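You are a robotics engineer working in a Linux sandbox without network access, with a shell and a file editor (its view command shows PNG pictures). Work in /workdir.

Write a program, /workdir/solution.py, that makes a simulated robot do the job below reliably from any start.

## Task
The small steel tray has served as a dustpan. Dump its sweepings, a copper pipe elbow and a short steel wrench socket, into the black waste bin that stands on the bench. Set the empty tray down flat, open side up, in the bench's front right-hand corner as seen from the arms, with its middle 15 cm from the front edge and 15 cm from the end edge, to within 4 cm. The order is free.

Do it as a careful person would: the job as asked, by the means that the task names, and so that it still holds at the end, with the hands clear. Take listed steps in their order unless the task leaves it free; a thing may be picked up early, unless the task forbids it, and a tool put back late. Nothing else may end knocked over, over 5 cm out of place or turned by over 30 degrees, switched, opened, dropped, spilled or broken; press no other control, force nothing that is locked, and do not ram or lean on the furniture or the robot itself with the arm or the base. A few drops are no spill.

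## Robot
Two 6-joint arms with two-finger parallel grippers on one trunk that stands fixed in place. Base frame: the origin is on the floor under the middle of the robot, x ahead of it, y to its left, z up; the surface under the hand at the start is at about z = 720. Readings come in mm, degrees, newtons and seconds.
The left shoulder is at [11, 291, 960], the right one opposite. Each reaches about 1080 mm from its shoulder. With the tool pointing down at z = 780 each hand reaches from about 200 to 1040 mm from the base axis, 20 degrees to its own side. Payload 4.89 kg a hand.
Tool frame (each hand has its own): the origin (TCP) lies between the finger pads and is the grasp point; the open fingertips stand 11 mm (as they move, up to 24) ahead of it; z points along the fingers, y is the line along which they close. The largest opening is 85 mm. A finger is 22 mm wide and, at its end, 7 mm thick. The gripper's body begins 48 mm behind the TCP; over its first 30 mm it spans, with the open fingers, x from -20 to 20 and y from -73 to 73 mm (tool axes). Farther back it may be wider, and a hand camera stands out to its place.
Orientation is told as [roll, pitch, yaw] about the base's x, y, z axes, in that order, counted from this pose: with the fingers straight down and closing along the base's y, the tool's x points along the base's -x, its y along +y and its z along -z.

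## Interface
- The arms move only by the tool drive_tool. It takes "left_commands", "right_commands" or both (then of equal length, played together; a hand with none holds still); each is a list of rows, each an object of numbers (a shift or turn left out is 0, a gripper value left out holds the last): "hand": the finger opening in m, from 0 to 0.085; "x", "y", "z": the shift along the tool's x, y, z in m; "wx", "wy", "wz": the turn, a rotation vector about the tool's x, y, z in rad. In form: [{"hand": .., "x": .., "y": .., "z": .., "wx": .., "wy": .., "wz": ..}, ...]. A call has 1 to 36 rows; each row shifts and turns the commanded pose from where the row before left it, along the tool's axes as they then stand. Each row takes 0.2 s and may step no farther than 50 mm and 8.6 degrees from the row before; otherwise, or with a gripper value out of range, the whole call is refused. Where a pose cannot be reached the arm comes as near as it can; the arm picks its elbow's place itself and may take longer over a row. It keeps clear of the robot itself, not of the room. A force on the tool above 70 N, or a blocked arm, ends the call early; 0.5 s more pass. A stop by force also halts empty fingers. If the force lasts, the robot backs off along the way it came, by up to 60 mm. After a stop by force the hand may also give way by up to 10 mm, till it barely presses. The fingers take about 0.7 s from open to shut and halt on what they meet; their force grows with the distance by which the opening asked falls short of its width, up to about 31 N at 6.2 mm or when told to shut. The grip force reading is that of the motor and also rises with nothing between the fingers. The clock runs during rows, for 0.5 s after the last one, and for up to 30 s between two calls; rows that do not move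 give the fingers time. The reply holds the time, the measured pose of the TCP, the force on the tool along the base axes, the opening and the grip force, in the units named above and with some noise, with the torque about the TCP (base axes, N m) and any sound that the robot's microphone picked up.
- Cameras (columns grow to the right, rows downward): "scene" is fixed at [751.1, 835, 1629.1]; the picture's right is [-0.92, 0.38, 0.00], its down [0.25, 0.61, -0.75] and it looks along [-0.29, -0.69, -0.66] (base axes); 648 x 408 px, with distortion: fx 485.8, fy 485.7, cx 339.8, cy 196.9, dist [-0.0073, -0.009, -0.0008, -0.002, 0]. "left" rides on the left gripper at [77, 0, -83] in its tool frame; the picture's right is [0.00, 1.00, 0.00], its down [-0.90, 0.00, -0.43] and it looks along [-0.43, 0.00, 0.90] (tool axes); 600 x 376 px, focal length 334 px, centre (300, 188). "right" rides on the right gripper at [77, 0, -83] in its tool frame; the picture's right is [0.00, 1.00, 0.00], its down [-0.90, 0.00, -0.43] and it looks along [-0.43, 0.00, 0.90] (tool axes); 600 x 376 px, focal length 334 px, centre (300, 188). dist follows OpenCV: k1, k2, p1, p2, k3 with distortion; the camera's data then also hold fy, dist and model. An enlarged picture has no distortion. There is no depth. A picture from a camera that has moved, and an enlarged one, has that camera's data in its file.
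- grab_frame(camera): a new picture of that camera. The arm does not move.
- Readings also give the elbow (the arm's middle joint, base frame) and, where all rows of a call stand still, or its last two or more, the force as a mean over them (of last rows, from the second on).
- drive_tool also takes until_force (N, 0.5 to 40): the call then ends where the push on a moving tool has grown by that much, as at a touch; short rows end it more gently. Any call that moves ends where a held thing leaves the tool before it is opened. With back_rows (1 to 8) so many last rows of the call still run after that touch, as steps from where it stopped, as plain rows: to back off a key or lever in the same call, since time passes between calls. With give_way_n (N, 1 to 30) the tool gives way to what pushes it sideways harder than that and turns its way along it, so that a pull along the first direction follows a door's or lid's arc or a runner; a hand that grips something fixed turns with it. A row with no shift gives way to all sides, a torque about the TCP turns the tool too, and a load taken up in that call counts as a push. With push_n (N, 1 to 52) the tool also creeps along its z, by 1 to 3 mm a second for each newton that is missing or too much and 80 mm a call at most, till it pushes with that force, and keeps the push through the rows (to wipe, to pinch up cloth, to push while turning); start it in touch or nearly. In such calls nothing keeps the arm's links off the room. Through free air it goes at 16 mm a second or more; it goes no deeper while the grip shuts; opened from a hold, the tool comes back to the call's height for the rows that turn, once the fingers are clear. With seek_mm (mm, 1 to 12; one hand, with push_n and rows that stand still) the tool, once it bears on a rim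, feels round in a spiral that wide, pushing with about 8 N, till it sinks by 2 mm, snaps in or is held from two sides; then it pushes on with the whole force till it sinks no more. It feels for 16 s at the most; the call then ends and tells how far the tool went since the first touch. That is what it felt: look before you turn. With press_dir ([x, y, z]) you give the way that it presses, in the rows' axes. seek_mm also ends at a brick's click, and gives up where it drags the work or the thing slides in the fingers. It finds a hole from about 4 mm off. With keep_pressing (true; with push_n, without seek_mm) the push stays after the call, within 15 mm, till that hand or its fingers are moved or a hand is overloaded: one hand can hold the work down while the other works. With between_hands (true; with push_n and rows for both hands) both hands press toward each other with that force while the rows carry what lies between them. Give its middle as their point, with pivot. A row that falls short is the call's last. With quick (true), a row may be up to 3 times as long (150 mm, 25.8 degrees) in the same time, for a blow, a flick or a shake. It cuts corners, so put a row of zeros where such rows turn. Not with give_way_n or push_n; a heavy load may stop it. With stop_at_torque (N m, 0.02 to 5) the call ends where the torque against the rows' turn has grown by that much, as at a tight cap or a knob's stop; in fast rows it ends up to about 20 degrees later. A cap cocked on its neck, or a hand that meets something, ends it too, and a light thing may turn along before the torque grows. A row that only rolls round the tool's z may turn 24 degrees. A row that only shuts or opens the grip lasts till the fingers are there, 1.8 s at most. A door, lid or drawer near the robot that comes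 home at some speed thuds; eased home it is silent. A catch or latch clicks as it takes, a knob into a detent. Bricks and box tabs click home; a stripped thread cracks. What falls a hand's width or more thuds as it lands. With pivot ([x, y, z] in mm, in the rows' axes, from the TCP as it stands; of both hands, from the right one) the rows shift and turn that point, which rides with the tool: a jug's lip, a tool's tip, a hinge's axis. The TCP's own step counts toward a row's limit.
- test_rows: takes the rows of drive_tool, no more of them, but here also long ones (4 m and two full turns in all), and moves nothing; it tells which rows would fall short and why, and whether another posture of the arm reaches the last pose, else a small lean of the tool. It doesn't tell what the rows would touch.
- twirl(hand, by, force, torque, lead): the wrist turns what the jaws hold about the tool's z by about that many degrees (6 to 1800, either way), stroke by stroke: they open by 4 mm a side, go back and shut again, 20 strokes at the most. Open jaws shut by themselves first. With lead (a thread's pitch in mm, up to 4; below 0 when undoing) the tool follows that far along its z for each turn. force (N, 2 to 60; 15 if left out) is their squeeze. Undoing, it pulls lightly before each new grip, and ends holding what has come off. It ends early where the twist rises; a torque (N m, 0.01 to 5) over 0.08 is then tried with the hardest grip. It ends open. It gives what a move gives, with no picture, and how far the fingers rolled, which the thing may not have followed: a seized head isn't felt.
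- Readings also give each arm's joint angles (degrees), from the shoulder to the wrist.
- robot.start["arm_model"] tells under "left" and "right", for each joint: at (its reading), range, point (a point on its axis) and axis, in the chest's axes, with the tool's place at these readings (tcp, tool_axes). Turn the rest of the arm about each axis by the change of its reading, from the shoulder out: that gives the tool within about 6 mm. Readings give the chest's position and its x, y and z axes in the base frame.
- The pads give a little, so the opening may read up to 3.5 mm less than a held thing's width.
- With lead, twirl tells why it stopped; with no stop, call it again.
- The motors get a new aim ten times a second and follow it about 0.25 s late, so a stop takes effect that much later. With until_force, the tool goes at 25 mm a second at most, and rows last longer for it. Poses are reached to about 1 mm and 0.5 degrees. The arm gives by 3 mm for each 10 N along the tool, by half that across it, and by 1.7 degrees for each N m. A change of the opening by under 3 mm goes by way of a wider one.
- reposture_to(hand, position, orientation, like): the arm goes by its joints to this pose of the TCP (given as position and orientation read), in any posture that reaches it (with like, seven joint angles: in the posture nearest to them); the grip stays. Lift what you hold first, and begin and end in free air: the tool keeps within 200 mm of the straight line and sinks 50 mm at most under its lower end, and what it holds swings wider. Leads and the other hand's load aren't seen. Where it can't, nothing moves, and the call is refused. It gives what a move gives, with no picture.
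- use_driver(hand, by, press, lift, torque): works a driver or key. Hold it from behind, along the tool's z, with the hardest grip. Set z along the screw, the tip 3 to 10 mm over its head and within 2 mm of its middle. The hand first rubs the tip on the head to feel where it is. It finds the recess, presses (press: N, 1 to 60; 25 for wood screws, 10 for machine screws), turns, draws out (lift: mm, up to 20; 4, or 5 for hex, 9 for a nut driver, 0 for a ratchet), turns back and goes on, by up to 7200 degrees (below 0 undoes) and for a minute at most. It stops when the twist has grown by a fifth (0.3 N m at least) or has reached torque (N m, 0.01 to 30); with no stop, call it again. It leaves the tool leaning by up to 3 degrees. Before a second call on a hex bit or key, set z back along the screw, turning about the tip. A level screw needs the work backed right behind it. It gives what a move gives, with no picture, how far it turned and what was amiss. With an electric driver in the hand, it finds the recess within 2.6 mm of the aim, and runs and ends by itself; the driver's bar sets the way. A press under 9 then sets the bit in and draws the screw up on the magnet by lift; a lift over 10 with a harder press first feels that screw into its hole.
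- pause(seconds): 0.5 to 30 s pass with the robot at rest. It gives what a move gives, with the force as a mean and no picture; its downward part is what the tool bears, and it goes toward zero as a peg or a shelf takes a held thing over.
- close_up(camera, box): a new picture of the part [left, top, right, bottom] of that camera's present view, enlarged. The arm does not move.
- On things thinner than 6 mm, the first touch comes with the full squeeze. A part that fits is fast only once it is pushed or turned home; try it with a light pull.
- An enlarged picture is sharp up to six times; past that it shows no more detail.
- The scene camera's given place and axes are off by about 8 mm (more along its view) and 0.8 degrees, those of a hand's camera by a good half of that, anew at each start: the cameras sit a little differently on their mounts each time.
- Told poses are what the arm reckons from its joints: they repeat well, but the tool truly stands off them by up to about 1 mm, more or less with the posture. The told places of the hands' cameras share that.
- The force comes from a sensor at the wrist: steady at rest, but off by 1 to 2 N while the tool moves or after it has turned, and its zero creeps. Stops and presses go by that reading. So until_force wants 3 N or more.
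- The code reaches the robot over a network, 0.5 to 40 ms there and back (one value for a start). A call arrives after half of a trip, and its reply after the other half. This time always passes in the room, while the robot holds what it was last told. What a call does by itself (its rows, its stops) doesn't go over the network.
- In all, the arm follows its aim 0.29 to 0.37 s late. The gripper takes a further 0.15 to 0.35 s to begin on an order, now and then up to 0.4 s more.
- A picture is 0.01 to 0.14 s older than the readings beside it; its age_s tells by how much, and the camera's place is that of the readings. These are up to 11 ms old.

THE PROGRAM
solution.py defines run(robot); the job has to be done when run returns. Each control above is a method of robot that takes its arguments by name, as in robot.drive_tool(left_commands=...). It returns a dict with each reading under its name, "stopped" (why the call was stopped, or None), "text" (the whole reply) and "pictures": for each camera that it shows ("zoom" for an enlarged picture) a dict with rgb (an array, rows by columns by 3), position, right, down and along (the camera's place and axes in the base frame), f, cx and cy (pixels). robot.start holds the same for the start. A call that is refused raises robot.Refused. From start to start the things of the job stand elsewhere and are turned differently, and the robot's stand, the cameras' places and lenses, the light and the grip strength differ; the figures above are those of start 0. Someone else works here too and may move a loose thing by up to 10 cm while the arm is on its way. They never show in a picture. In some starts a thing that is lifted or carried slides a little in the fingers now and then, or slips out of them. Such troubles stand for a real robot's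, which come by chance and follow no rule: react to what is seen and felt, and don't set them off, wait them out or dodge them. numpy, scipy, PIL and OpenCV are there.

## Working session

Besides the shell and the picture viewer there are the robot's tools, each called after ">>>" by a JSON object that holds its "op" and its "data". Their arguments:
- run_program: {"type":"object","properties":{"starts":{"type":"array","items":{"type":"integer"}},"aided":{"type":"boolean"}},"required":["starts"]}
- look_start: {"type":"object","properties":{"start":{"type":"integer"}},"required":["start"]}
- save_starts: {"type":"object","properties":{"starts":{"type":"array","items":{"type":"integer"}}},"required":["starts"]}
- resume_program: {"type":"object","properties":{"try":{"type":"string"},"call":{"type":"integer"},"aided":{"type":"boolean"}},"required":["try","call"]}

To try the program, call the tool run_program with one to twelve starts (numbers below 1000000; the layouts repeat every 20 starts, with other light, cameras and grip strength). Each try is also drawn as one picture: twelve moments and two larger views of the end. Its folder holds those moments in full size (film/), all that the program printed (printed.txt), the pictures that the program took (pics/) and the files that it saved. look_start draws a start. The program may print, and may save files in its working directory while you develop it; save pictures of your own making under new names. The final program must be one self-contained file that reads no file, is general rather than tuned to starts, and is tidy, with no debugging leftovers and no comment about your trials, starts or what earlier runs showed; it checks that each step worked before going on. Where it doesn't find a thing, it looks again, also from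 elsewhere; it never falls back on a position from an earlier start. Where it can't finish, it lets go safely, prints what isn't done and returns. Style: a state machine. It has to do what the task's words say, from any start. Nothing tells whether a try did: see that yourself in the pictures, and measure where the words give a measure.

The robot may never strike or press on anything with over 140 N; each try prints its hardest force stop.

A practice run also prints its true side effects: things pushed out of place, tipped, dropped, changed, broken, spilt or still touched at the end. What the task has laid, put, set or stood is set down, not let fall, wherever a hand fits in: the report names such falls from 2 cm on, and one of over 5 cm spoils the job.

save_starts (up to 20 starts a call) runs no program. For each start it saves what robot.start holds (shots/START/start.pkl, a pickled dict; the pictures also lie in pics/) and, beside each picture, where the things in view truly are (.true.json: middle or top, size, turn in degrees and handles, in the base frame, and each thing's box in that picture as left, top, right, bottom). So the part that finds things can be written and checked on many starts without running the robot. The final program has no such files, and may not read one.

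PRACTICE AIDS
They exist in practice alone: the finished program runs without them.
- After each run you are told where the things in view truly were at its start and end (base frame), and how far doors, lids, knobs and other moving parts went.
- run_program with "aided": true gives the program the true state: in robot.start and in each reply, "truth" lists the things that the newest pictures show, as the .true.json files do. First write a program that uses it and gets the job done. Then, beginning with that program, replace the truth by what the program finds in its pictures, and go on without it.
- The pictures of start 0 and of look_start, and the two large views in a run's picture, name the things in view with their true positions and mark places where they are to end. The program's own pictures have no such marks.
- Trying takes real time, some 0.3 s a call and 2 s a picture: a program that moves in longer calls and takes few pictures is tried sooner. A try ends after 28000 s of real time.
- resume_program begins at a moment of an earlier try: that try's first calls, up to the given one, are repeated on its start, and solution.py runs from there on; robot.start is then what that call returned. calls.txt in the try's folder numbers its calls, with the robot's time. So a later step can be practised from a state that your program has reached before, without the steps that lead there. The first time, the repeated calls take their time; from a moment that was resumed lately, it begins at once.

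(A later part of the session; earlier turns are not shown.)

```bash
cd /workdir/dev; ls; cat mk.sh; cat ed.py; sed -n 1,330p sol.py
```

```text
S.py
aided1.py
all_left.png
all_right.png
all_scene.png
base.py
common.py
ed.py
exp_grip.py
held.py
hook1.py
hook2.py
kin.py
mk.sh
mock.py
rel.py
show.png
show.py
sol.py
sol_v1.py
summ.py
t1.py
t10.py
t11.py
t12.py
t2.py
t3.py
t4.py
t5.py
t6.py
t7.py
t8.py
t9.py
tbin.py
vbin.py
vtray.py
wrap.py
#!/bin/sh
cd /workdir; cat dev/sol.py dev/wrap.py $@ > solution.py; cp solution.py dev/S.py
class Ed:
    def __init__(s,f='/workdir/dev/sol.py'): s.f=f; s.s=open(f).read()
    def sub(s,a,b,new):
        i=s.s.index(a); j=s.s.index(b,i); s.s=s.s[:i]+new+s.s[j:]
    def rep(s,a,b):
        assert a in s.s,a
        s.s=s.s.replace(a,b)
    def save(s):
        open(s.f,'w').write(s.s); import os; os.system('/workdir/dev/mk.sh')
"""Dump the steel tray into the waste bin and set it down in the bench's front right corner.

The tray is wider than the jaws open, so a leaning hand pinches its side wall and pours by
rolling the wrist. Lengths are in mm, angles in degrees, poses are 4x4 matrices in the base frame.
"""
from contextlib import suppress
from dataclasses import dataclass
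from itertools import product

import cv2
import numpy as np
from scipy.ndimage import distance_transform_edt, map_coordinates
from scipy.optimize import minimize
from scipy.spatial.transform import Rotation

# The things of the job.
BENCH_Z = 720.0
GOAL_INSET = 150.0
GOAL_TOLERANCE = 18.0
TRAY_HALF = np.array([55.0, 45.0])
TRAY_HEIGHT, TRAY_FLOOR, TRAY_WALL, TRAY_CORNER = 16.0, 4.0, 2.6, 12.0
BIN_HEIGHT, BIN_RIM_RADIUS, BIN_FOOT_RADIUS = 270.0, 120.0, 95.0
RIM_Z = BENCH_Z + BIN_HEIGHT
PART_AREAS = {"elbow": (700, 2500), "socket": (100, 950)}  # square mm, seen from above
PARTS = set(PART_AREAS)

# The hand, in its tool frame.
FINGERTIP, FINGER_HALF_WIDTH, FINGER_THICKNESS = 24.0, 11.0, 7.0
CAMERA_PLACE = np.array([77.0, 0.0, -83.0])
HAND_SPHERES = np.array([[0, 0, 5, 20], [0, 0, -25, 32], [0, 30, -65, 32], [0, -30, -65, 32],
                         [0, 0, -110, 48], [0, 0, -150, 45], [0, 0, -195, 45], [0, 0, -245, 55],
                         [80, 0, -95, 35]], float)
LINK_RADIUS = 50.0

# How the tray is handled.
OPENING, WIDE_OPENING = 17.0, 65.0
LEAN = 30.0
POUR_PITCH, POUR_ROLL = 100.0, 150.0
CARRY_Z = RIM_Z + 65.0
HOVER = 35.0
BESIDE_BIN = 225.0
BIN_CLEARANCE = 15.0
MAX_SAG = 13.0
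TOUCH_FORCE = 4.0
MAX_GRASPS, MAX_STEPS = 14, 120
INTO_BIN = "bin"

# The least scores (of at most 1) at which a thing counts as seen.
CORNER_MIN, BIN_MIN, SPOT_MIN, FIT_MIN, FINGER_MIN, HELD_MIN = 0.3, 0.3, 0.3, 0.22, 0.3, 0.1

X, Y, Z = np.eye(3)
TOOL_DOWN = np.diag([-1.0, 1.0, -1.0])


class Trouble(Exception):
    """The job cannot go on."""


class Slipped(Exception):
    """The held thing has left the fingers."""


# ---------------------------------------------------------------- geometry

def turn(axis, degrees):
    return cv2.Rodrigues(np.asarray(axis, float) * np.radians(degrees))[0]


def rotation_vector(rotation):
    return Rotation.from_matrix(rotation).as_rotvec()


def pose(position=(0, 0, 0), rotation=np.eye(3)):
    matrix = np.eye(4)
    matrix[:3, :3], matrix[:3, 3] = rotation, position
    return matrix


def apply(frame, points):
    return np.asarray(points) @ frame[:3, :3].T + frame[:3, 3]


def raised(frame, height):
    return pose(height * Z) @ frame


def level(xy, yaw=0.0, z=BENCH_Z):
    return pose([xy[0], xy[1], z], turn(Z, yaw))


def bearing(vector):
    return np.degrees(np.arctan2(vector[1], vector[0]))


def distance(frame, other):
    return np.linalg.norm(frame[:3, 3] - other[:3, 3])


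def off_square(degrees):
    return (degrees + 45) % 90 - 45


def tilt_of(frame):
    return np.degrees(np.arccos(np.clip(frame[2, 2], -1, 1)))


def pointing(heading, pitch, roll=0.0):
    """Tool rotation with the fingers swung from straight down toward a heading."""
    return turn(Z, heading) @ turn(Y, -pitch) @ TOOL_DOWN @ turn(Z, roll)


def viewpoint(xy, heading, back, height, pitch=0.0):
    """Tool pose that puts the hand's camera behind and above a spot of the bench."""
    rotation = pointing(heading, pitch)
    return pose(apply(level(xy, heading), [-back, 0, height]) - rotation @ CAMERA_PLACE, rotation)


def close_viewpoints(thing):
    """Tool poses for a look square on at a thing on the bench, the nearest first."""
    heading = off_square(bearing(thing[:, 0]))
    return [viewpoint(thing[:2, 3], heading, back, height, pitch)
            for back, height, pitch in ((62, 260, 0), (150, 230, 20), (62, 340, 0), (62, 420, 0))]


def subdivide(start, waypoints, step, angle):
    """Poses along the waypoints, no more than a step and an angle apart."""
    poses = []
    for end in waypoints:
        change = np.linalg.inv(start) @ end
        shift, twist = change[:3, 3], np.degrees(rotation_vector(change[:3, :3]))
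        count = int(max(np.linalg.norm(shift) / step, np.linalg.norm(twist) / angle)) + 1
        poses += [start @ pose(t * shift, turn(twist, t)) for t in np.arange(1, count + 1) / count]
        start = end
    return poses


def grid(half_x, half_y, step, z=0.0):
    """Points of a level rectangle round the origin, as an array of rows (x) by columns (y)."""
    nx, ny = int(half_x / step), int(half_y / step)
    x, y = np.mgrid[-nx:nx + 1, -ny:ny + 1] * float(step)
    return np.dstack([x, y, np.full_like(x, z)])


def tray_outline(half, grow, z):
    """Points round the tray's rounded rectangle, grown by a margin."""
    points = []
    for quarter in range(4):
        a, b = np.roll(half, quarter) - TRAY_CORNER
        radius = TRAY_CORNER + grow
        side = [[a + radius, y, z] for y in np.linspace(-b, b, 18)]
        arc = [[a + radius * np.cos(t), b + radius * np.sin(t), z] for t in np.radians([18, 36, 54, 72])]
        points.append(np.array(side + arc) @ turn(Z, 90 * quarter).T)
    return np.vstack(points)


def bin_radius(z):
    return np.interp(z, [BENCH_Z, RIM_Z], [BIN_FOOT_RADIUS, BIN_RIM_RADIUS])


# ---------------------------------------------------------------- seeing

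class View:
    """A picture with its camera. Brightness and warmth (red over blue) are logarithmic."""

    def __init__(self, picture, fingers=True):
        self.position = np.array(picture["position"], float)
        self.axes = np.array([picture["right"], picture["down"], picture["along"]], float)
        self.focal = np.array([picture["f"], picture.get("fy", picture["f"])])
        self.centre = np.array([picture["cx"], picture["cy"]])
        self.radial = picture.get("dist", (0, 0))[:2]
        colour = np.log(cv2.GaussianBlur(picture["rgb"].astype(np.float32), (0, 0), 0.8) + 4)
        self.brightness = colour.mean(axis=2)
        self.warmth = colour[..., 0] - colour[..., 2]
        self.clear = np.ones_like(self.warmth)
        if fingers:
            self.clear[int(self.centre[1] + 0.11 * self.focal[1]):] = 0

    def project(self, points):
        local = (points - self.position) @ self.axes.T
        rays = local[..., :2] / np.maximum(local[..., 2:], 1.0)
        r2 = np.minimum((rays ** 2).sum(axis=-1, keepdims=True), 1.0)
        return rays * (1 + self.radial[0] * r2 + self.radial[1] * r2 ** 2) * self.focal + self.centre

    def sample(self, image, points):
        """The image's values where the points appear; zero outside the picture."""
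        return read_pixels(image, self.project(points))

    def foreign(self):
        """From -1 where a pixel has the colour of the bench's wood to 1 where it has not."""
        seen = self.warmth[self.clear > 0]
        wood = np.median(seen[seen >= np.median(seen)])
        return np.clip(np.abs(self.warmth - wood) / 0.13 - 1, -1, 1)


def read_pixels(image, pixels):
    return map_coordinates(image, [pixels[..., 1], pixels[..., 0]], order=1)


def correlate(image, kernel):
    return cv2.filter2D(image.astype(np.float32), -1, kernel.astype(np.float32),
                        borderType=cv2.BORDER_CONSTANT)


def average(mask):
    return mask / mask.sum()


def peak(scores):
    return np.unravel_index(np.argmax(scores), scores.shape)


def refine(score, guesses, steps, tries=1):
    """The parameters that score highest, climbing from the best of the guesses, and their score."""
    results = [minimize(lambda v: -score(v), guess, method="Nelder-Mead",
                        options={"initial_simplex": np.vstack([guess, guess + np.diag(steps)]),
                                 "xatol": 0.1, "fatol": 1e-3, "maxfev": 300})
               for guess in sorted(np.array(guesses, float), key=score)[-tries:]]
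    best = min(results, key=lambda result: result.fun)
    return best.x, -best.fun


def find_corner(view):
    """Frame of the bench's front right corner (x inward, y along the front), or None."""
    step = 3.0
    x, y, _ = grid(240, 240, step).transpose(2, 0, 1)
    front = average((x == 0) & (y > 0))
    end = average((y == 0) & (x > 0) & (x < 180))
    inside = average((x > 10) & (x < 160) & (y > 10))
    wood = -view.foreign() * view.clear
    best, corner = CORNER_MIN, None
    for yaw in np.arange(-15, 15.1, 1.5):
        points = apply(level(view.position[:2] + [150, 0], yaw), grid(360, 600, step))
        valid = cv2.erode(view.sample(view.clear, points), np.ones((7, 7))) > 0.99
        light = view.sample(view.brightness, points)
        rise_x, rise_y = (np.tanh(g / 0.12) * valid for g in np.gradient(light))
        edges = np.array([correlate(rise_x, front), correlate(rise_y, end)])
        on_wood = np.clip(2 * correlate(view.sample(wood, points), inside), 0, 1)
        scores = on_wood * (edges.min(axis=0) + edges.sum(axis=0)) / 3
        if scores.max() > best:
            best, corner = scores.max(), level(points[peak(scores)], yaw)
    LOG('corner', best)
    return corner


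def bin_edges(view, middle):
    """How well the bin's flanks, its foot and the shiny near half of its rim show at this place, up to 1."""
    toward = view.position[:2] - middle
    frame = level(middle, bearing(toward), 0)

    def on_bin(angle, z, grow):
        radius = bin_radius(z) + grow
        return apply(frame, np.stack(np.broadcast_arrays(radius * np.cos(angle), radius * np.sin(angle), z), -1))

    flare = (BIN_RIM_RADIUS - BIN_FOOT_RADIUS) * (view.position[2] - BENCH_Z) / BIN_HEIGHT
    flank = np.arccos(min((BIN_FOOT_RADIUS + flare) / np.linalg.norm(toward), 1))
    steps = np.linspace(-3, 3, 90)
    outline = on_bin(flank * steps.clip(-1, 1), np.interp(abs(steps), [1, 3], [BENCH_Z, RIM_Z]),
                     np.array([[-3, -7], [3, 7]])[..., None])
    inner, outer = view.sample(view.brightness, outline) + 3 * view.sample(view.warmth, outline)
    seen = view.sample(view.clear, outline).prod(axis=0)
    contrast = np.sum(np.tanh((outer - inner) / 0.5) * seen) / max(seen.sum(), seen.size / 2)
    rim = on_bin(np.linspace(-1.2, 1.2, 30), RIM_Z - 2, -2)
    on, *off = view.sample(view.brightness, np.array([rim, rim + 8 * Z, rim - 8 * Z]))
    return (contrast + np.mean(np.tanh((on - off) / 0.3))) / 2


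def find_bin(view, last_seen):
    """Middle of the bin, or None. Roughly, it is where its cross-sections look black and stand out."""
    step = 8.0
    radius = np.linalg.norm(grid(150, 150, step), axis=2)
    area = apply(level([750, 150]), grid(500, 900, step))
    black = np.tanh((np.percentile(view.brightness, 80) - 0.65 - view.brightness) / 0.15) * view.clear
    scores = np.zeros(area.shape[:2])
    for height in np.linspace(0, BIN_HEIGHT, 5):
        beyond = radius - bin_radius(BENCH_Z + height)
        kernel = average(abs(beyond + 20) < 20) - average(abs(beyond - 12) < 12) + 0.3 * average(beyond < 0)
        scores += correlate(view.sample(black, area + height * Z), kernel)
    rough = area[peak(scores)]
    nearby = apply(level(rough, bearing(view.position - rough)), grid(60, 5, 5))[..., :2].reshape(-1, 2)
    guesses = nearby if last_seen is None else [last_seen, *nearby]
    middle, score = refine(lambda middle: bin_edges(view, middle), guesses, [8, 8])
    LOG('bin', scores.max() / 5, score)
    return middle if score > BIN_MIN else None


def spot_trays(view, corner):
    """Poses of tray-sized patches on the bench that are not wood, the likeliest first."""
    step = 3.0
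    points = apply(corner @ pose([230, 600, 0]), grid(270, 640, step, TRAY_HEIGHT - 3))
    top = view.sample(view.foreign() * view.clear, points)
    yaws = np.arange(-90, 90, 7.5)
    scores = []
    for yaw in yaws:
        outside = (abs(grid(84, 84, step) @ turn(Z, yaw))[..., :2] - TRAY_HALF).max(axis=2)
        scores.append(correlate(top, average(outside < -2) - average((outside > 2) & (outside < 14))) / 2)
    scores = np.array(scores)
    found = []
    while len(found) < 3 and scores.max() > SPOT_MIN:
        k, i, j = peak(scores)
        LOG('spot', scores.max())
        found.append(level(points[i, j], yaws[k]))
        scores[:, np.linalg.norm(points - points[i, j], axis=2) < 90] = 0
    return found


def fit_tray(view, guess):
    """Exact pose of the tray on the bench from a close view, or None if its outline is not there."""
    foreign = cv2.GaussianBlur(view.foreign(), (0, 0), 1.0)
    offset = np.zeros(3)
    for margins in ([2, 5, 8], [0.8, 2]):
        inner, outer = (np.vstack([tray_outline(TRAY_HALF, sign * m, TRAY_HEIGHT - 1) for m in margins])
                        for sign in (-1, 1))

        def contrast(v):
            tray = guess @ level(v, v[2], 0)
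            return np.mean(view.sample(foreign, apply(tray, inner)) - view.sample(foreign, apply(tray, outer))) / 2

        offset, score = refine(contrast, [offset], [margins[-1]] * 3)
    LOG('fit', score)
    return guess @ level(offset, offset[2], 0) if score > FIT_MIN else None


def camera_shift(view, tool):
    """How far the hand's camera sits from its told place (tool axes), from the fingertips, or None."""
    fingers = np.zeros(view.warmth.shape, np.uint8)
    for side in (-1, 1):
        corners = list(product([-FINGER_HALF_WIDTH, FINGER_HALF_WIDTH],
                               side * (OPENING / 2 + np.array([0, FINGER_THICKNESS])), [-12, FINGERTIP]))
        hull = cv2.convexHull(np.round(16 * view.project(apply(tool, corners))).astype(np.int32))
        cv2.fillConvexPoly(fingers, hull, 1, shift=4)
```

```bash
cd /workdir/dev; sed -n 330,660p sol.py
```

```text
        cv2.fillConvexPoly(fingers, hull, 1, shift=4)
    left, top, width, _ = cv2.boundingRect(fingers)
    pad, reach = 8, 32
    window = fingers[top - pad:top + 14, left - pad:left + width + pad]
    template = (average(window > 0) - average(window == 0)).astype(np.float32) / 2
    region = view.foreign()[top - pad - reach:top + 14 + reach, left - pad - reach:left + width + pad + reach]
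    scores = cv2.matchTemplate(region.astype(np.float32), template, cv2.TM_CCORR)
    LOG('fingers', scores.max(), np.array(peak(scores)[::-1]) - reach)
    if scores.max() < FINGER_MIN:
        return None
    depth = (apply(tool, [FINGER_HALF_WIDTH, 0, FINGERTIP]) - view.position) @ view.axes[2]
    seen = (np.array(peak(scores)[::-1]) - reach) / view.focal * depth
    return -(seen @ view.axes[:2]) @ tool[:3, :3]


def fit_held_tray(view, tool, grip):
    """Pose of the pinched tray in the tool frame, from its shiny rim, or None if the rim is not seen."""
    rim = tray_outline(grip.half, -TRAY_WALL / 2, TRAY_HEIGHT - 0.5)
    light = cv2.GaussianBlur(view.brightness, (0, 0), 1.8)
    pinch = pose([grip.ahead, grip.side * grip.half[1], TRAY_HEIGHT - 3])
    unpinch = np.linalg.inv(pinch)
    nominal = np.linalg.inv(grip.tool) @ pinch
    tip = view.project(apply(tool, [FINGER_HALF_WIDTH, 0, FINGERTIP]))

    def held(v):
        return nominal @ pose(v[2:], turn(Y, -v[0]) @ turn(X, grip.side * v[1])) @ unpinch

    def shine(v):
        points = apply(tool @ held(v), rim)
        pixels = view.project(points)
        across = (np.roll(pixels, -1, axis=0) - np.roll(pixels, 1, axis=0))[:, ::-1] * [1, -1]
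        width = 2.5 * view.focal[0] / ((points - view.position) @ view.axes[2])
        across *= (width / np.linalg.norm(across, axis=1))[:, None]
        middle, one, other = read_pixels(light, np.array([pixels, pixels + across, pixels - across]))
        aside, below = (pixels - tip).T
        seen = (one * other > 0) & ((below < -5) | (abs(aside) > 40 + below))
        ridge = np.tanh((middle - one) / 0.2) + np.tanh((middle - other) / 0.2)
        return np.mean(ridge * seen) / 2 - 0.0015 * (v[2:] @ v[2:])

    guesses = [[sag, droop, 0, 0, z] for sag, droop, z in product(range(-6, 37, 2), range(0, 17, 4), (-3, 0, 3))]
    best, score = refine(shine, guesses, [2, 2, 2, 1, 2], tries=4)
    LOG('held', score, best)
    return held(best) if score > HELD_MIN else None


def clutter(view, tray):
    """Points of the tray's floor (base frame) that show the edges of something lying there."""
    points = apply(tray, grid(*(TRAY_HALF - 13), 1.0, TRAY_FLOOR + 4))
    light = cv2.GaussianBlur(view.sample(view.brightness, points), (0, 0), 0.8)
    edges = np.hypot(*np.gradient(light))
    LOG('clutter', [(edges > t).sum() for t in (0.06, 0.08, 0.1, 0.13)])
    return points[edges > 0.1]


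def spot_parts(view, corner, names):
    """Poses (x along their length) of such parts lying alone on the front of the bench."""
    step = 2.0
    points = apply(corner @ pose([160, 560, 0]), grid(160, 550, step, 10))
    warmth = view.sample(view.warmth, points)
    foreign = 1 + view.sample((view.foreign() - 1) * view.clear, points)
    patches = cv2.morphologyEx((foreign > 0).astype(np.uint8), cv2.MORPH_CLOSE, np.ones((3, 3)))
    patches = cv2.morphologyEx(patches, cv2.MORPH_OPEN, cv2.getStructuringElement(cv2.MORPH_ELLIPSE, (5, 5)))
    count, labels = cv2.connectedComponents(patches)
    found = []
    for patch in (labels == label for label in range(1, count)):
        around = abs(distance_transform_edt(~patch) * step - 10) < 4
        name = "elbow" if np.median(warmth[patch]) > np.median(warmth[around]) else "socket"
        least, most = PART_AREAS[name]
        if name not in names or not least < patch.sum() * step ** 2 < most or patch.sum() > patch[1:-1, 1:-1].sum():
            continue
        spread, axes = np.linalg.eigh(np.cov(points[patch][:, :2].T))
        LOG('part', name, patch.sum() * step ** 2, np.sqrt(spread), foreign[patch].mean(), foreign[around].mean())
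        if spread[1] < 7 * spread[0] and foreign[patch].mean() - foreign[around].mean() > 1.05:
            found.append(level(points[patch].mean(axis=0), bearing(axes[:, 1])))
    return found


def parts_in_bin(view, middle):
    """Names of the sweepings on the bin's floor: copper shows by its colour, steel by its glints."""
    offsets = grid(110, 110, 1.0, 12)
    points = apply(level(middle), offsets)
    inside = np.linalg.norm(offsets, axis=2) < BIN_FOOT_RADIUS + 8
    inside &= cv2.erode(view.sample(view.clear, points), np.ones((21, 21))) > 0
    warmth, light = cv2.blur(view.sample(view.warmth, points), (3, 3)), view.sample(view.brightness, points)
    copper = inside & (warmth > np.median(warmth[inside]) + 0.28)
    apart = inside & (distance_transform_edt(~copper) > 11)
    glints = cv2.cornerMinEigenVal(cv2.GaussianBlur(light, (0, 0), 1.0), 11) * apart
    LOG('inbin', copper.sum(), 1000 * glints.max())
    seen = {"elbow": copper.sum() > 250, "socket": glints.max() > 0.008}
    return {name for name in PARTS if seen[name]}


# ---------------------------------------------------------------- moving

class Arm:
    """One arm: its model, to check a path beforehand, and its moves."""

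    def __init__(self, robot, side):
        self.robot, self.side = robot, side
        self.readings = robot.start
        self.holding = False
        self.camera_shift = None
        model = robot.start["arm_model"][side]
        chest = pose(robot.start["chest position"], np.transpose(robot.start["chest axes"]))
        self.used = [i for i, axis in enumerate(model["axis"]) if np.any(axis)]
        self.home = np.array(model["at"])[self.used]
        self.axes = np.array(model["axis"])[self.used] @ chest[:3, :3].T
        self.points = apply(chest, np.vstack([np.array(model["point"])[self.used], model["tcp"]]))
        self.tool_axes = chest[:3, :3] @ np.transpose(model["tool_axes"])
        # Keep off the joints' stops, the stretched or folded elbow and the flat wrist.
        self.limits = np.array(model["range"])[self.used] + [4, -4]
        self.limits[2], self.limits[4] = (14, 148), (25, 155)

    def read(self, name):
        return self.readings[f"{self.side}_{name}"]

    @property
    def tool(self):
        rotation = Rotation.from_euler("xyz", self.read("orientation"), degrees=True).as_matrix()
        return pose(self.read("position"), rotation @ TOOL_DOWN)

    @property
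    def base(self):
        return self.points[0, :2]

    def solve(self, joints, target):
        """Joint angles near the given ones that reach the target, with the joints' places; or None."""
        for _ in range(12):
            rotation, points, axes = np.eye(3), [self.points[0]], []
            for axis, link, angle in zip(self.axes, np.diff(self.points, axis=0), joints - self.home):
                axes.append(rotation @ axis)
                rotation = rotation @ turn(axis, angle)
                points.append(points[-1] + rotation @ link)
            points = np.array(points)
            error = np.r_[(target[:3, 3] - points[-1]) / 300,
                          rotation_vector(target[:3, :3] @ (rotation @ self.tool_axes).T)]
            if abs(error).max() < 0.003:
                return joints, points
            jacobian = np.hstack([np.cross(axes, points[-1] - points[:-1]) / 300, axes])
            joints = joints + np.degrees(np.linalg.solve(jacobian @ jacobian.T + 1e-3 * np.eye(6), jacobian @ error))
        return None

    def can_follow(self, waypoints, bin_middle):
        """Whether the arm gets along the waypoints within its limits and clear of the bin."""
        joints = np.array(self.read("joint angles"))[self.used]
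        for target in subdivide(self.tool, waypoints, 70, 15):
            solution = self.solve(joints, target)
            if solution is None:
                return False
            joints, points = solution
            if np.any(joints < self.limits[:, 0]) or np.any(joints > self.limits[:, 1]):
                return False
            if bin_middle is not None and self.gap_to_bin(points, target, bin_middle) < BIN_CLEARANCE:
                return False
        return True

    @staticmethod
    def gap_to_bin(points, tool, middle):
        along = np.linspace(-0.2, 1, 7)[:, None]
        links = np.vstack([a + along * (b - a) for a, b in zip(points[2:5], points[3:6])])
        centres = np.vstack([apply(tool, HAND_SPHERES[:, :3]), links])
        radii = np.r_[HAND_SPHERES[:, 3], np.full(len(links), LINK_RADIUS)]
        beside = np.linalg.norm(centres[:, :2] - middle, axis=1) - bin_radius(centres[:, 2])
        return np.min(np.hypot(np.maximum(beside, 0), np.maximum(centres[:, 2] - RIM_Z, 0)) - radii)

    def route(self, target, bin_middle):
        """Waypoints to the target, straight or else over the bin's height; None if there is no way."""
        here = self.tool
        high = [raised(frame, max(0, RIM_Z + 110 - frame[2, 3])) for frame in (here, target)]
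        ways = ([target], [high[0], target], [high[1], target], high + [target])
        return next((way for way in ways if self.can_follow(way, bin_middle)), None)

    def drive(self, rows, **options):
        """Play the rows; tell whether they ran to their end."""
        for first in range(0, len(rows), 36):
            self.readings = self.robot.drive_tool(**{f"{self.side}_commands": rows[first:first + 36]}, **options)
            if self.holding and (self.read("gripper_width") < 1 or "left the tool" in str(self.readings["stopped"])):
                self.holding = False
                raise Slipped
            if self.readings["stopped"]:
                return False
        return True

    def rows(self, waypoints, step, angle):
        poses = [self.tool] + subdivide(self.tool, waypoints, step, angle)
        changes = [np.linalg.inv(a) @ b for a, b in zip(poses, poses[1:])]
        return [dict(zip(("x", "y", "z", "wx", "wy", "wz"),
                         np.r_[change[:3, 3] / 1000, rotation_vector(change[:3, :3])].tolist()))
                for change in changes]

    def move(self, waypoints):
        if not self.drive(self.rows(waypoints, 36 if self.holding else 48, 8.4)):
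            raise Trouble(f"the {self.side} arm was stopped ({self.readings['stopped']})")
        if distance(self.tool, waypoints[-1]) > 20:
            raise Trouble(f"the {self.side} arm fell short of its pose")

    def feel_toward(self, target):
        """Creep toward the target; tell whether something was touched on the way."""
        return not self.drive(self.rows([target], 3.5, 2), until_force=TOUCH_FORCE)

    def set_opening(self, opening):
        self.holding = False
        self.drive([{"hand": opening / 1000}])

    def calibrate_camera(self):
        """Learn how the camera sits, with the bench behind the fingers; tell whether that is known now."""
        if self.camera_shift is None:
            self.camera_shift = camera_shift(self.look(), self.tool)
        return self.camera_shift is not None

    def look(self):
        view = View(self.robot.grab_frame(camera=self.side)["pictures"][self.side])
        if self.camera_shift is not None:
            view.position += self.tool[:3, :3] @ self.camera_shift
        return view


@dataclass
class Grip:
    """A pinch on a tray wall. The tray's frame lies in the middle of its underside, x along that wall."""
    half: np.ndarray
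    side: int
    ahead: float

    @property
    def tool(self):
        """The tool's pose in the tray's frame, its lowest fingertip corner just over the floor."""
        rotation = pointing(0, LEAN)
        tip = [self.ahead, self.side * (self.half[1] - TRAY_WALL / 2),
               TRAY_FLOOR + 1 + FINGER_HALF_WIDTH * np.sin(np.radians(LEAN))]
        return pose(tip - FINGERTIP * rotation[:, 2], rotation)

    def pour(self, middle, heading, short):
        """The tool's poses over the bin, with the tray from level to tipped over its free long side.

        While it is still level, it may stay short of the bin's middle, as the arm then reaches least.
        """
        centre = pose(-self.tool[:3, :3].T @ self.tool[:3, 3])
        poses = []
        for t in np.linspace(0, 1, 6):
            rotation = pointing(heading, LEAN + t * (POUR_PITCH - LEAN), t * self.side * POUR_ROLL)
            place = apply(level(middle, heading, CARRY_Z + 25 * t),
                          [-short * max(0, 1 - 2.5 * t), self.side * 15 * (1 - t), 0])
            poses.append(pose(place, rotation) @ np.linalg.inv(centre))
        return poses


# ---------------------------------------------------------------- the job

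class Job:
    """The state machine: each state does and checks one step and returns the next state."""

    def __init__(self, robot):
        self.robot = robot
        self.arms = self.right, self.left = Arm(robot, "right"), Arm(robot, "left")
        self.arm = self.right
        self.corner = self.goal = self.bin = None
        self.tray = None          # pose on the bench, x along its length
        self.litter = None        # where something lies in the tray
        self.grip = None
        self.picked_at = None     # pose on the bench, x along the pinched wall
        self.held = None          # that frame in the tool frame, as last seen
        self.seen_to_held = None  # the camera's error, known from when the tray still lay flat
        self.destination = None   # a pose on the bench, or INTO_BIN
        self.pour_poses = None
        self.stray = None         # pose of a part that lies on the bench
        self.full = True
        self.set_down_gently = self.maybe_spilt = False
        self.in_bin = set()
        self.empty_grabs = []
        self.grasps = self.misses = 0

    def run(self):
        state = self.survey
        try:
            for _ in range(MAX_STEPS):
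                try:
                    LOG('STATE', state.__name__)
                    state = state()
                except Slipped:
                    state = self.recover
                if state is None:
                    return
            raise Trouble("too many steps had to be repeated")
        except (Trouble, self.robot.Refused) as why:
            self.give_up(why)

    # ---- states

    def survey(self):
        """Find the bin and the bench's corner."""
        for arm in (self.left, self.right):
            arm.set_opening(OPENING)
        self.stand_aside(self.left)
        if not self.track_bin():
            raise Trouble("the bin is not to be seen")
        self.stand_aside(self.left)
        self.corner = self.locate_corner()
        self.goal = self.corner @ pose([GOAL_INSET, GOAL_INSET, 0])
        return self.search_tray

    def search_tray(self):
        """Look along the front of the bench from high up, and make sure of what is spotted from near."""
        for view in self.scan_bench():
            for guess in spot_trays(view, self.corner):
                if self.inspect(guess, self.arms):
                    return self.decide
        raise Trouble("the tray is not to be seen on the bench")

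    def decide(self):
        """Choose where the tray has to go next, and the arm and pinch that can bring it there."""
        if self.maybe_spilt:
            return self.search_part
        if self.tray_is_placed():
            return self.finish if self.in_bin == PARTS else self.check_bin
        for destination, arm in product([INTO_BIN if self.full else self.goal, self.open_spot()], self.arms):
            self.destination = destination
            if not self.choose_pinch(arm):
                continue
            if arm is self.arm:
                return self.grasp
            return self.decide if self.inspect(self.tray, [arm]) else self.search_tray
        raise Trouble("neither arm can pinch the tray and bring it where it has to go")

    def grasp(self):
        """Straddle the wall, feel for the tray's floor and pinch."""
        self.grasps += 1
        if self.grasps > MAX_GRASPS:
            raise Trouble("the tray could not be kept in the fingers")
        if self.track_bin():
            return self.decide
```

```bash
cd /workdir/dev; sed -n '660,$p' sol.py; echo ------; cat wrap.py
```

```text
            return self.decide
        arm, target = self.arm, self.picked_at @ self.grip.tool
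        arm.move([raised(target, 70), raised(target, 44)])
        touched = arm.feel_toward(raised(target, -7))
        height = arm.tool[2, 3] - target[2, 3]
        LOG('touch', touched, height)
        if touched and height < 4:
            arm.move([raised(target, height + 1)])
            arm.set_opening(0)
            seen = fit_held_tray(arm.look(), arm.tool, self.grip)
            if 1.5 < arm.read("gripper_width") < 5 and seen is not None and tilt_of(self.grip.tool @ seen) < 10:
                self.held = np.linalg.inv(arm.tool) @ self.picked_at
                self.seen_to_held = np.linalg.inv(seen) @ self.held
                arm.holding, self.set_down_gently, self.misses = True, False, 0
                return self.lift if self.destination is INTO_BIN else self.deliver
        self.misses += 1
        self.let_go()
        return self.look_again

    def lift(self):
        """Raise the tray beside the bin; take it back for a new grip if it has sagged."""
        self.arm.move([raised(self.arm.tool, 8), raised(self.arm.tool, 30), self.beside_bin()])
        return self.pour if self.sag() < MAX_SAG else self.put_back

    def pour(self):
        """Bring the tray over the bin, tip it, level it and take it off the bin again."""
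        self.arm.move(self.pour_poses[:1])
        way_back = [self.beside_bin()]
        if self.track_bin():
            if self.plan_pour(self.arm, []):
                return self.pour
        elif self.sag() < 1.5 * MAX_SAG:
            self.arm.move(self.pour_poses[1:])
            self.full = "thud" not in str(self.arm.readings.get("heard"))
            way_back = self.pour_poses[-2::-1] + way_back
        self.arm.move(way_back)
        self.destination = self.goal
        reaches_corner = self.arm.can_follow(self.tool_path([raised(self.goal, HOVER), self.goal]), self.bin)
        return self.deliver if reaches_corner and not self.full else self.put_back

    def put_back(self):
        """Return the tray to where it stood, for a new grip or for the other arm."""
        self.destination = self.picked_at
        return self.deliver

    def deliver(self):
        """Carry the tray to its destination, level it, lower it until it bears on the bench and let go."""
        arm, place = self.arm, self.destination
        rise = [raised(arm.tool, HOVER)] if self.height() < HOVER / 2 else []
        arm.move(rise + self.tool_path([raised(place, HOVER)]))
        self.sag()
        near, below = self.tool_path([raised(place, 14), raised(place, -12)])
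        arm.move([near])
        for _ in range(3):
            arm.feel_toward(below)
            LOG('down', self.height())
            if self.height() < 6:
                CHECK('release', arm.tool @ self.held)
                self.tray = place @ level([0, 0], 0 if self.grip.half[0] > self.grip.half[1] else 90, 0)
                self.set_down_gently = True
                self.let_go()
                return self.look_again
        raise Trouble("something is in the way under the tray")

    def look_again(self):
        return self.decide if self.inspect(self.tray, [self.arm]) else self.search_tray

    def recover(self):
        print("The tray slipped out of the fingers; looking for it.")
        self.set_down_gently, self.maybe_spilt = False, self.full
        self.let_go()
        return self.search_tray

    def check_bin(self):
        """Look into the bin for both parts."""
        for heading in (0, -50, 40):
            if not self.visit([viewpoint(self.bin, heading, 45, 450, -8)], (self.left, self.right)):
                continue
            floor = self.arm.look().project(apply(level(self.bin), grid(105, 105, 105)))
            box = np.r_[floor.min(axis=(0, 1)).clip(0), floor.max(axis=(0, 1))].round().tolist()
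            picture = self.robot.close_up(camera=self.arm.side, box=box)["pictures"]["zoom"]
            self.in_bin |= parts_in_bin(View(picture, fingers=False), self.bin)
            if self.in_bin == PARTS:
                return self.look_again
        return self.search_part

    def search_part(self):
        """Look over the bench for a part that has jumped out of the tray or missed the bin."""
        missing = PARTS - self.in_bin
        for view in self.scan_bench():
            for guess in spot_parts(view, self.corner, missing):
                if sum(distance(guess, old) < 25 for old in self.empty_grabs) > 1:
                    continue
                if not self.visit(close_viewpoints(guess), self.arms) or not self.arm.calibrate_camera():
                    continue
                for self.stray in spot_parts(self.arm.look(), self.corner, missing):
                    if distance(self.stray, guess) < 25:
                        return self.gather
        if not self.maybe_spilt:
            raise Trouble("a part is to be seen neither in the bin nor on the bench")
        self.maybe_spilt = False
        return self.look_again

    def gather(self):
        """Pick the stray part up and lay it in the tray, to be dumped in its turn."""
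        arm = self.arm
        over_tray = level(self.tray[:2, 3], 0, BENCH_Z + 75) @ pose(rotation=TOOL_DOWN)
        across = (bearing(self.stray[:, 0]) + 90) % 180 - 90
        for heading in (across, off_square(across)):
            target = raised(pose(self.stray[:3, 3], pointing(heading, 0)), FINGERTIP + 2)
            if arm.can_follow([raised(target, 50), target, raised(target, 50), over_tray], self.bin):
                break
        else:
            raise Trouble("a part lies on the bench where the hand does not get at it")
        arm.set_opening(WIDE_OPENING)
        arm.move([raised(target, 50)])
        arm.feel_toward(target)
        arm.set_opening(0)
        arm.move([raised(target, 50), over_tray])
        if arm.read("gripper_width") < 5:
            self.empty_grabs.append(self.stray)
            self.let_go()
            return self.search_part
        arm.feel_toward(raised(over_tray, TRAY_FLOOR + FINGERTIP - 75))
        arm.set_opening(arm.read("gripper_width") + 8)
        arm.move([raised(over_tray, 20)])
        arm.set_opening(OPENING)
        return self.look_again

    def finish(self):
        self.stand_aside(self.arm)
        print("Done: the elbow and the socket are in the bin, and the empty tray stands in the corner.")

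    def give_up(self, why):
        """Set down whatever is held, clear the hands and tell what is not done."""
        failures = (Trouble, Slipped, self.robot.Refused)
        if self.arm.holding:
            with suppress(*failures):
                if self.height() > BIN_HEIGHT:
                    self.arm.move([self.beside_bin()])
                self.destination = self.picked_at
                self.deliver()
        with suppress(*failures):
            self.let_go()
            self.stand_aside(self.arm)
        print(f"Gave up: {why}.")
        for part in sorted(PARTS - self.in_bin):
            print(f"Not done: the {part} has not been seen in the bin.")
        if not self.tray_is_placed():
            print("Not done: the empty tray has not been set down in the corner.")

    # ---- looking

    def stand_aside(self, arm, forward=0.0):
        """Wait high up on the arm's own side, with its camera on the bin."""
        post = np.r_[arm.base + [380 + forward, 300 if arm is self.left else -30], RIM_Z + 330]
        sight = np.r_[(700, 200) if self.bin is None else self.bin, BENCH_Z + BIN_HEIGHT / 2] - post
        pitch = np.degrees(np.arctan2(np.linalg.norm(sight[:2]), -sight[2])) - 11
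        for share in (1, 0.75, 0.5, 0):
            target = pose(post, pointing(bearing(sight), share * pitch))
            if np.allclose(target, arm.tool, atol=0.03, rtol=0.02):
                return
            way = arm.route(target, self.bin)
            if way:
                return arm.move(way)
        raise Trouble(f"the {arm.side} arm cannot get out of the way")

    def visit(self, targets, arms):
        """Bring the first arm that can to one of the poses, the other one aside; tell whether one could."""
        self.track_bin()
        for arm, target in product(arms, targets):
            way = arm.route(target, self.bin)
            if way:
                if arm is not self.arm:
                    self.stand_aside(self.arm)
                    self.arm = arm
                arm.move(way)
                return True
        return False

    def track_bin(self):
        """Look for the bin with the idle hand, from elsewhere if need be; tell whether it is in a new place."""
        idle = self.left if self.arm is self.right else self.right
        for forward in (None, 0, 120, -80):
            if forward is not None:
                self.stand_aside(idle, forward)
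            middle = find_bin(idle.look(), self.bin)
            if middle is not None:
                CHECK('bin', middle)
                if self.bin is not None and np.linalg.norm(middle - self.bin) < 20:
                    return False
                self.bin = middle
                return True
        return False

    def locate_corner(self):
        """The bench's corner, once two views agree on it."""
        seen = [find_corner(View(self.robot.start["pictures"]["right"]))]
        for forward, aside in ((0, 0), (-60, -90), (60, 90), (-120, 200), (80, -220)):
            around = self.right.base + [450, 0] if seen[-1] is None else seen[-1][:2, 3]
            if self.visit([viewpoint(around + [forward, 120 + aside], 0, -30, 400, -10)], [self.right]):
                corner = find_corner(self.right.look())
                if corner is not None and any(distance(corner, old) < 20 for old in seen if old is not None):
                    CHECK('corner', corner)
                    return corner
                seen.append(corner)
        raise Trouble("the bench's front right corner is not to be seen")

    def scan_bench(self):
        """Views from high over the front of the bench, its likeliest part first."""
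        for along, inward in ((380, 170), (150, 170), (650, 170), (380, 300), (900, 170)):
            spot = apply(self.corner, [inward, along, 0])
            if self.visit([viewpoint(spot, 0, back, 480) for back in (165, 240)], self.arms):
                yield self.arm.look()

    def inspect(self, guess, arms):
        """Measure the tray and what lies in it from close by and square on; tell whether it is there."""
        for higher in (0, 15, 30):
            if not self.visit([raised(target, higher) for target in close_viewpoints(guess)], arms):
                return False
            if not self.arm.calibrate_camera():
                continue
            view = self.arm.look()
            tray = next((fit_tray(view, spotted) for spotted in spot_trays(view, self.corner)), None)
            if tray is None:
                continue
            surprise, guess = np.linalg.inv(guess) @ tray, tray
            if np.linalg.norm(surprise[:2, 3]) < 30 and abs(off_square(bearing(surprise[:, 0]))) < 10:
                self.tray, self.litter = tray, clutter(view, tray)
                self.full = len(self.litter) > 40
                CHECK('tray', tray)
                return True
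        return False

    def sag(self):
        """See how the tray hangs in the fingers; tell how far it has tilted there."""
        seen = fit_held_tray(self.arm.look(), self.arm.tool, self.grip)
        if seen is None:
            return np.inf
        self.held = seen @ self.seen_to_held
        CHECK('held', self.arm.tool @ self.held, self.arm.tool, self.grip, self.arm.camera_shift)
        return tilt_of(self.grip.tool @ self.held)

    def tray_is_placed(self):
        return self.set_down_gently and not self.full and distance(self.tray, self.goal) < GOAL_TOLERANCE

    # ---- planning

    def pinches(self):
        """Tray frames and pinches, best first: clear of the contents, the wrist on the robot's side."""
        options = []
        for quarter, side, share in product(range(4), (-1, 1), (0.47, -0.1)):
            frame, half = self.tray @ level([0, 0], 90 * quarter, 0), np.roll(TRAY_HALF, quarter)
            askew = abs(bearing(self.corner[:3, :3].T @ frame[:3, 0]))
            grip = Grip(half, side, share * half[0])
            x, y, _ = apply(np.linalg.inv(frame), self.litter).T
            crowded = np.sum((abs(x - grip.ahead + 5) < 22) & (side * y > half[1] - 20)) > 10
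            if askew < 65:
                options.append((askew + 10 * side + 60 * (share < 0) + 200 * crowded, frame, grip))
        options = [option[1:] for option in sorted(options, key=lambda option: option[0])]
        tried = self.misses // 2 % len(options)
        return options[tried:] + options[:tried]

    def choose_pinch(self, arm):
        """Choose a pinch with which the arm gets the tray to its destination; tell whether there is one."""
        ways = (arm.route(target, self.bin) for target in close_viewpoints(self.tray))
        to_viewpoint = [] if arm is self.arm else next((way for way in ways if way), None)
        if to_viewpoint is None:
            return False
        for self.picked_at, self.grip in self.pinches():
            self.held = np.linalg.inv(self.grip.tool)
            way = to_viewpoint + self.tool_path([raised(self.picked_at, height) for height in (70, 0, HOVER)])
            if self.destination is INTO_BIN:
                way.append(self.beside_bin())
                if arm.can_follow(way, self.bin) and self.plan_pour(arm, way):
                    return True
            elif arm.can_follow(way + self.tool_path([raised(self.destination, HOVER), self.destination]), self.bin):
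                return True
        return False

    def plan_pour(self, arm, lead_in):
        """Look for a pour that the arm can do after the lead-in; tell whether there is one."""
        outward = bearing(self.bin - arm.base)
        for short, swing in product((0, 30, 55), (-10, 10, -30, 30, -50, 50, -70, 70)):
            self.pour_poses = self.grip.pour(self.bin, outward + swing, short)
            if arm.can_follow(lead_in + self.pour_poses, self.bin):
                LOG('pour', arm.side, self.grip.side, short, swing)
                return True
        return False

    def beside_bin(self):
        """The tool's pose with the tray at carrying height next to the bin, toward where it was picked up."""
        away = self.picked_at[:2, 3] - self.bin
        place = self.bin + away / np.linalg.norm(away) * BESIDE_BIN
        return level(place, bearing(self.picked_at[:, 0]), CARRY_Z) @ self.grip.tool

    def open_spot(self):
        """A place between the bin and the corner where both arms get at the tray."""
        along = apply(np.linalg.inv(self.corner), np.r_[self.bin, BENCH_Z])[1]
        return self.corner @ pose([GOAL_INSET, (along + GOAL_INSET) / 2, 0])

    # ---- handling

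    def height(self):
        """How far the held tray is over the bench."""
        return (self.arm.tool @ self.held)[2, 3] - BENCH_Z

    def tool_path(self, tray_poses):
        return [tray @ np.linalg.inv(self.held) for tray in tray_poses]

    def let_go(self):
        self.arm.set_opening(OPENING)
        if self.arm.tool[2, 3] < BENCH_Z + 100:
            self.arm.move([raised(self.arm.tool, 20), raised(self.arm.tool, 65)])


def run(robot):
    Job(robot).run()
------

import pickle as _pk, time as _time
_S={'f':None,'r':None,'n':0,'pics':{}}
np.set_printoptions(precision=1,suppress=True,linewidth=200)
def LOG(*a):
    _S['last']=a; _S.setdefault('all',[]).append(a)
    if _S['f']: print(*[round(float(x),2) if isinstance(x,(float,np.floating)) else (np.array(x) if isinstance(x,list) else x) for x in a],file=_S['f'])
def _true(n):
    for t in (_S['r'] or {}).get('truth',[]) or []:
        if n in t['name']: _S[n]=t; return t
    return _S.get(n) if n=='bench' else None
def CHECK(kind,v,*more):
    if not _S['f']: return
    t=_true({'bin':'waste bin','corner':'bench'}.get(kind,'screw tray'))
    if kind=='bin': LOG('  ERR bin',v-t['centre'][:2] if t else 'na',v)
    elif kind=='corner': LOG('  ERR corner',v[:2,3]-(np.array(t['top'][:2])-[475,605]) if t else 'na',bearing(v[:,0]),v[:2,3])
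    else: LOG('  ERR',kind,apply(v,[0,0,8])-t['centre'] if t else 'na','yaw',(bearing(v[:,0])-t['yaw']+45)%90-45 if t else 'na','tilt',tilt_of(v),t and t['tilt'],apply(v,[0,0,8]))
    _S['n']+=1
    _pk.dump(dict(kind=kind,v=v,more=[m.__dict__ if isinstance(m,Grip) else m for m in more],truth=_S['r'].get('truth'),pics=_S['hist'][-2:] if kind=='bin' else _S['hist'][-1:]),open(f"chk_{_S['n']:02d}_{kind}.pkl",'wb'))
class _Spy:
    def __init__(s,r): s.r=r; s.start=r.start; s.Refused=r.Refused; _S['r']=r.start; _true('bench'); _S['hist']=[]
    def __getattr__(s,n):
        def f(**k):
            if 'HOOK' in globals(): k=HOOK(s.r,n,k) or k
            r=getattr(s.r,n)(**k); _S['r']=r
            _S['hist']=(_S['hist']+list(r['pictures'].values()))[-2:]
            if n=='drive_tool':
                a='left' if 'left_commands' in k else 'right'
                LOG('    t',r['time_s'],a,len(k[a+'_commands']),r[a+'_position'],r[a+'_joint angles'],r[a+'_gripper_width'],r.get('heard') or '',(r['stopped'] or '')[:70])
            return r
        return f
_run=run
def run(robot):
    _S['f']=open('log.txt','w',buffering=1)
    _run(_Spy(robot))
    LOG('END',*[(t['name'],t['centre'],t['tilt']) for t in map(_true,('elbow','socket','screw tray','waste bin')) if t])
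```

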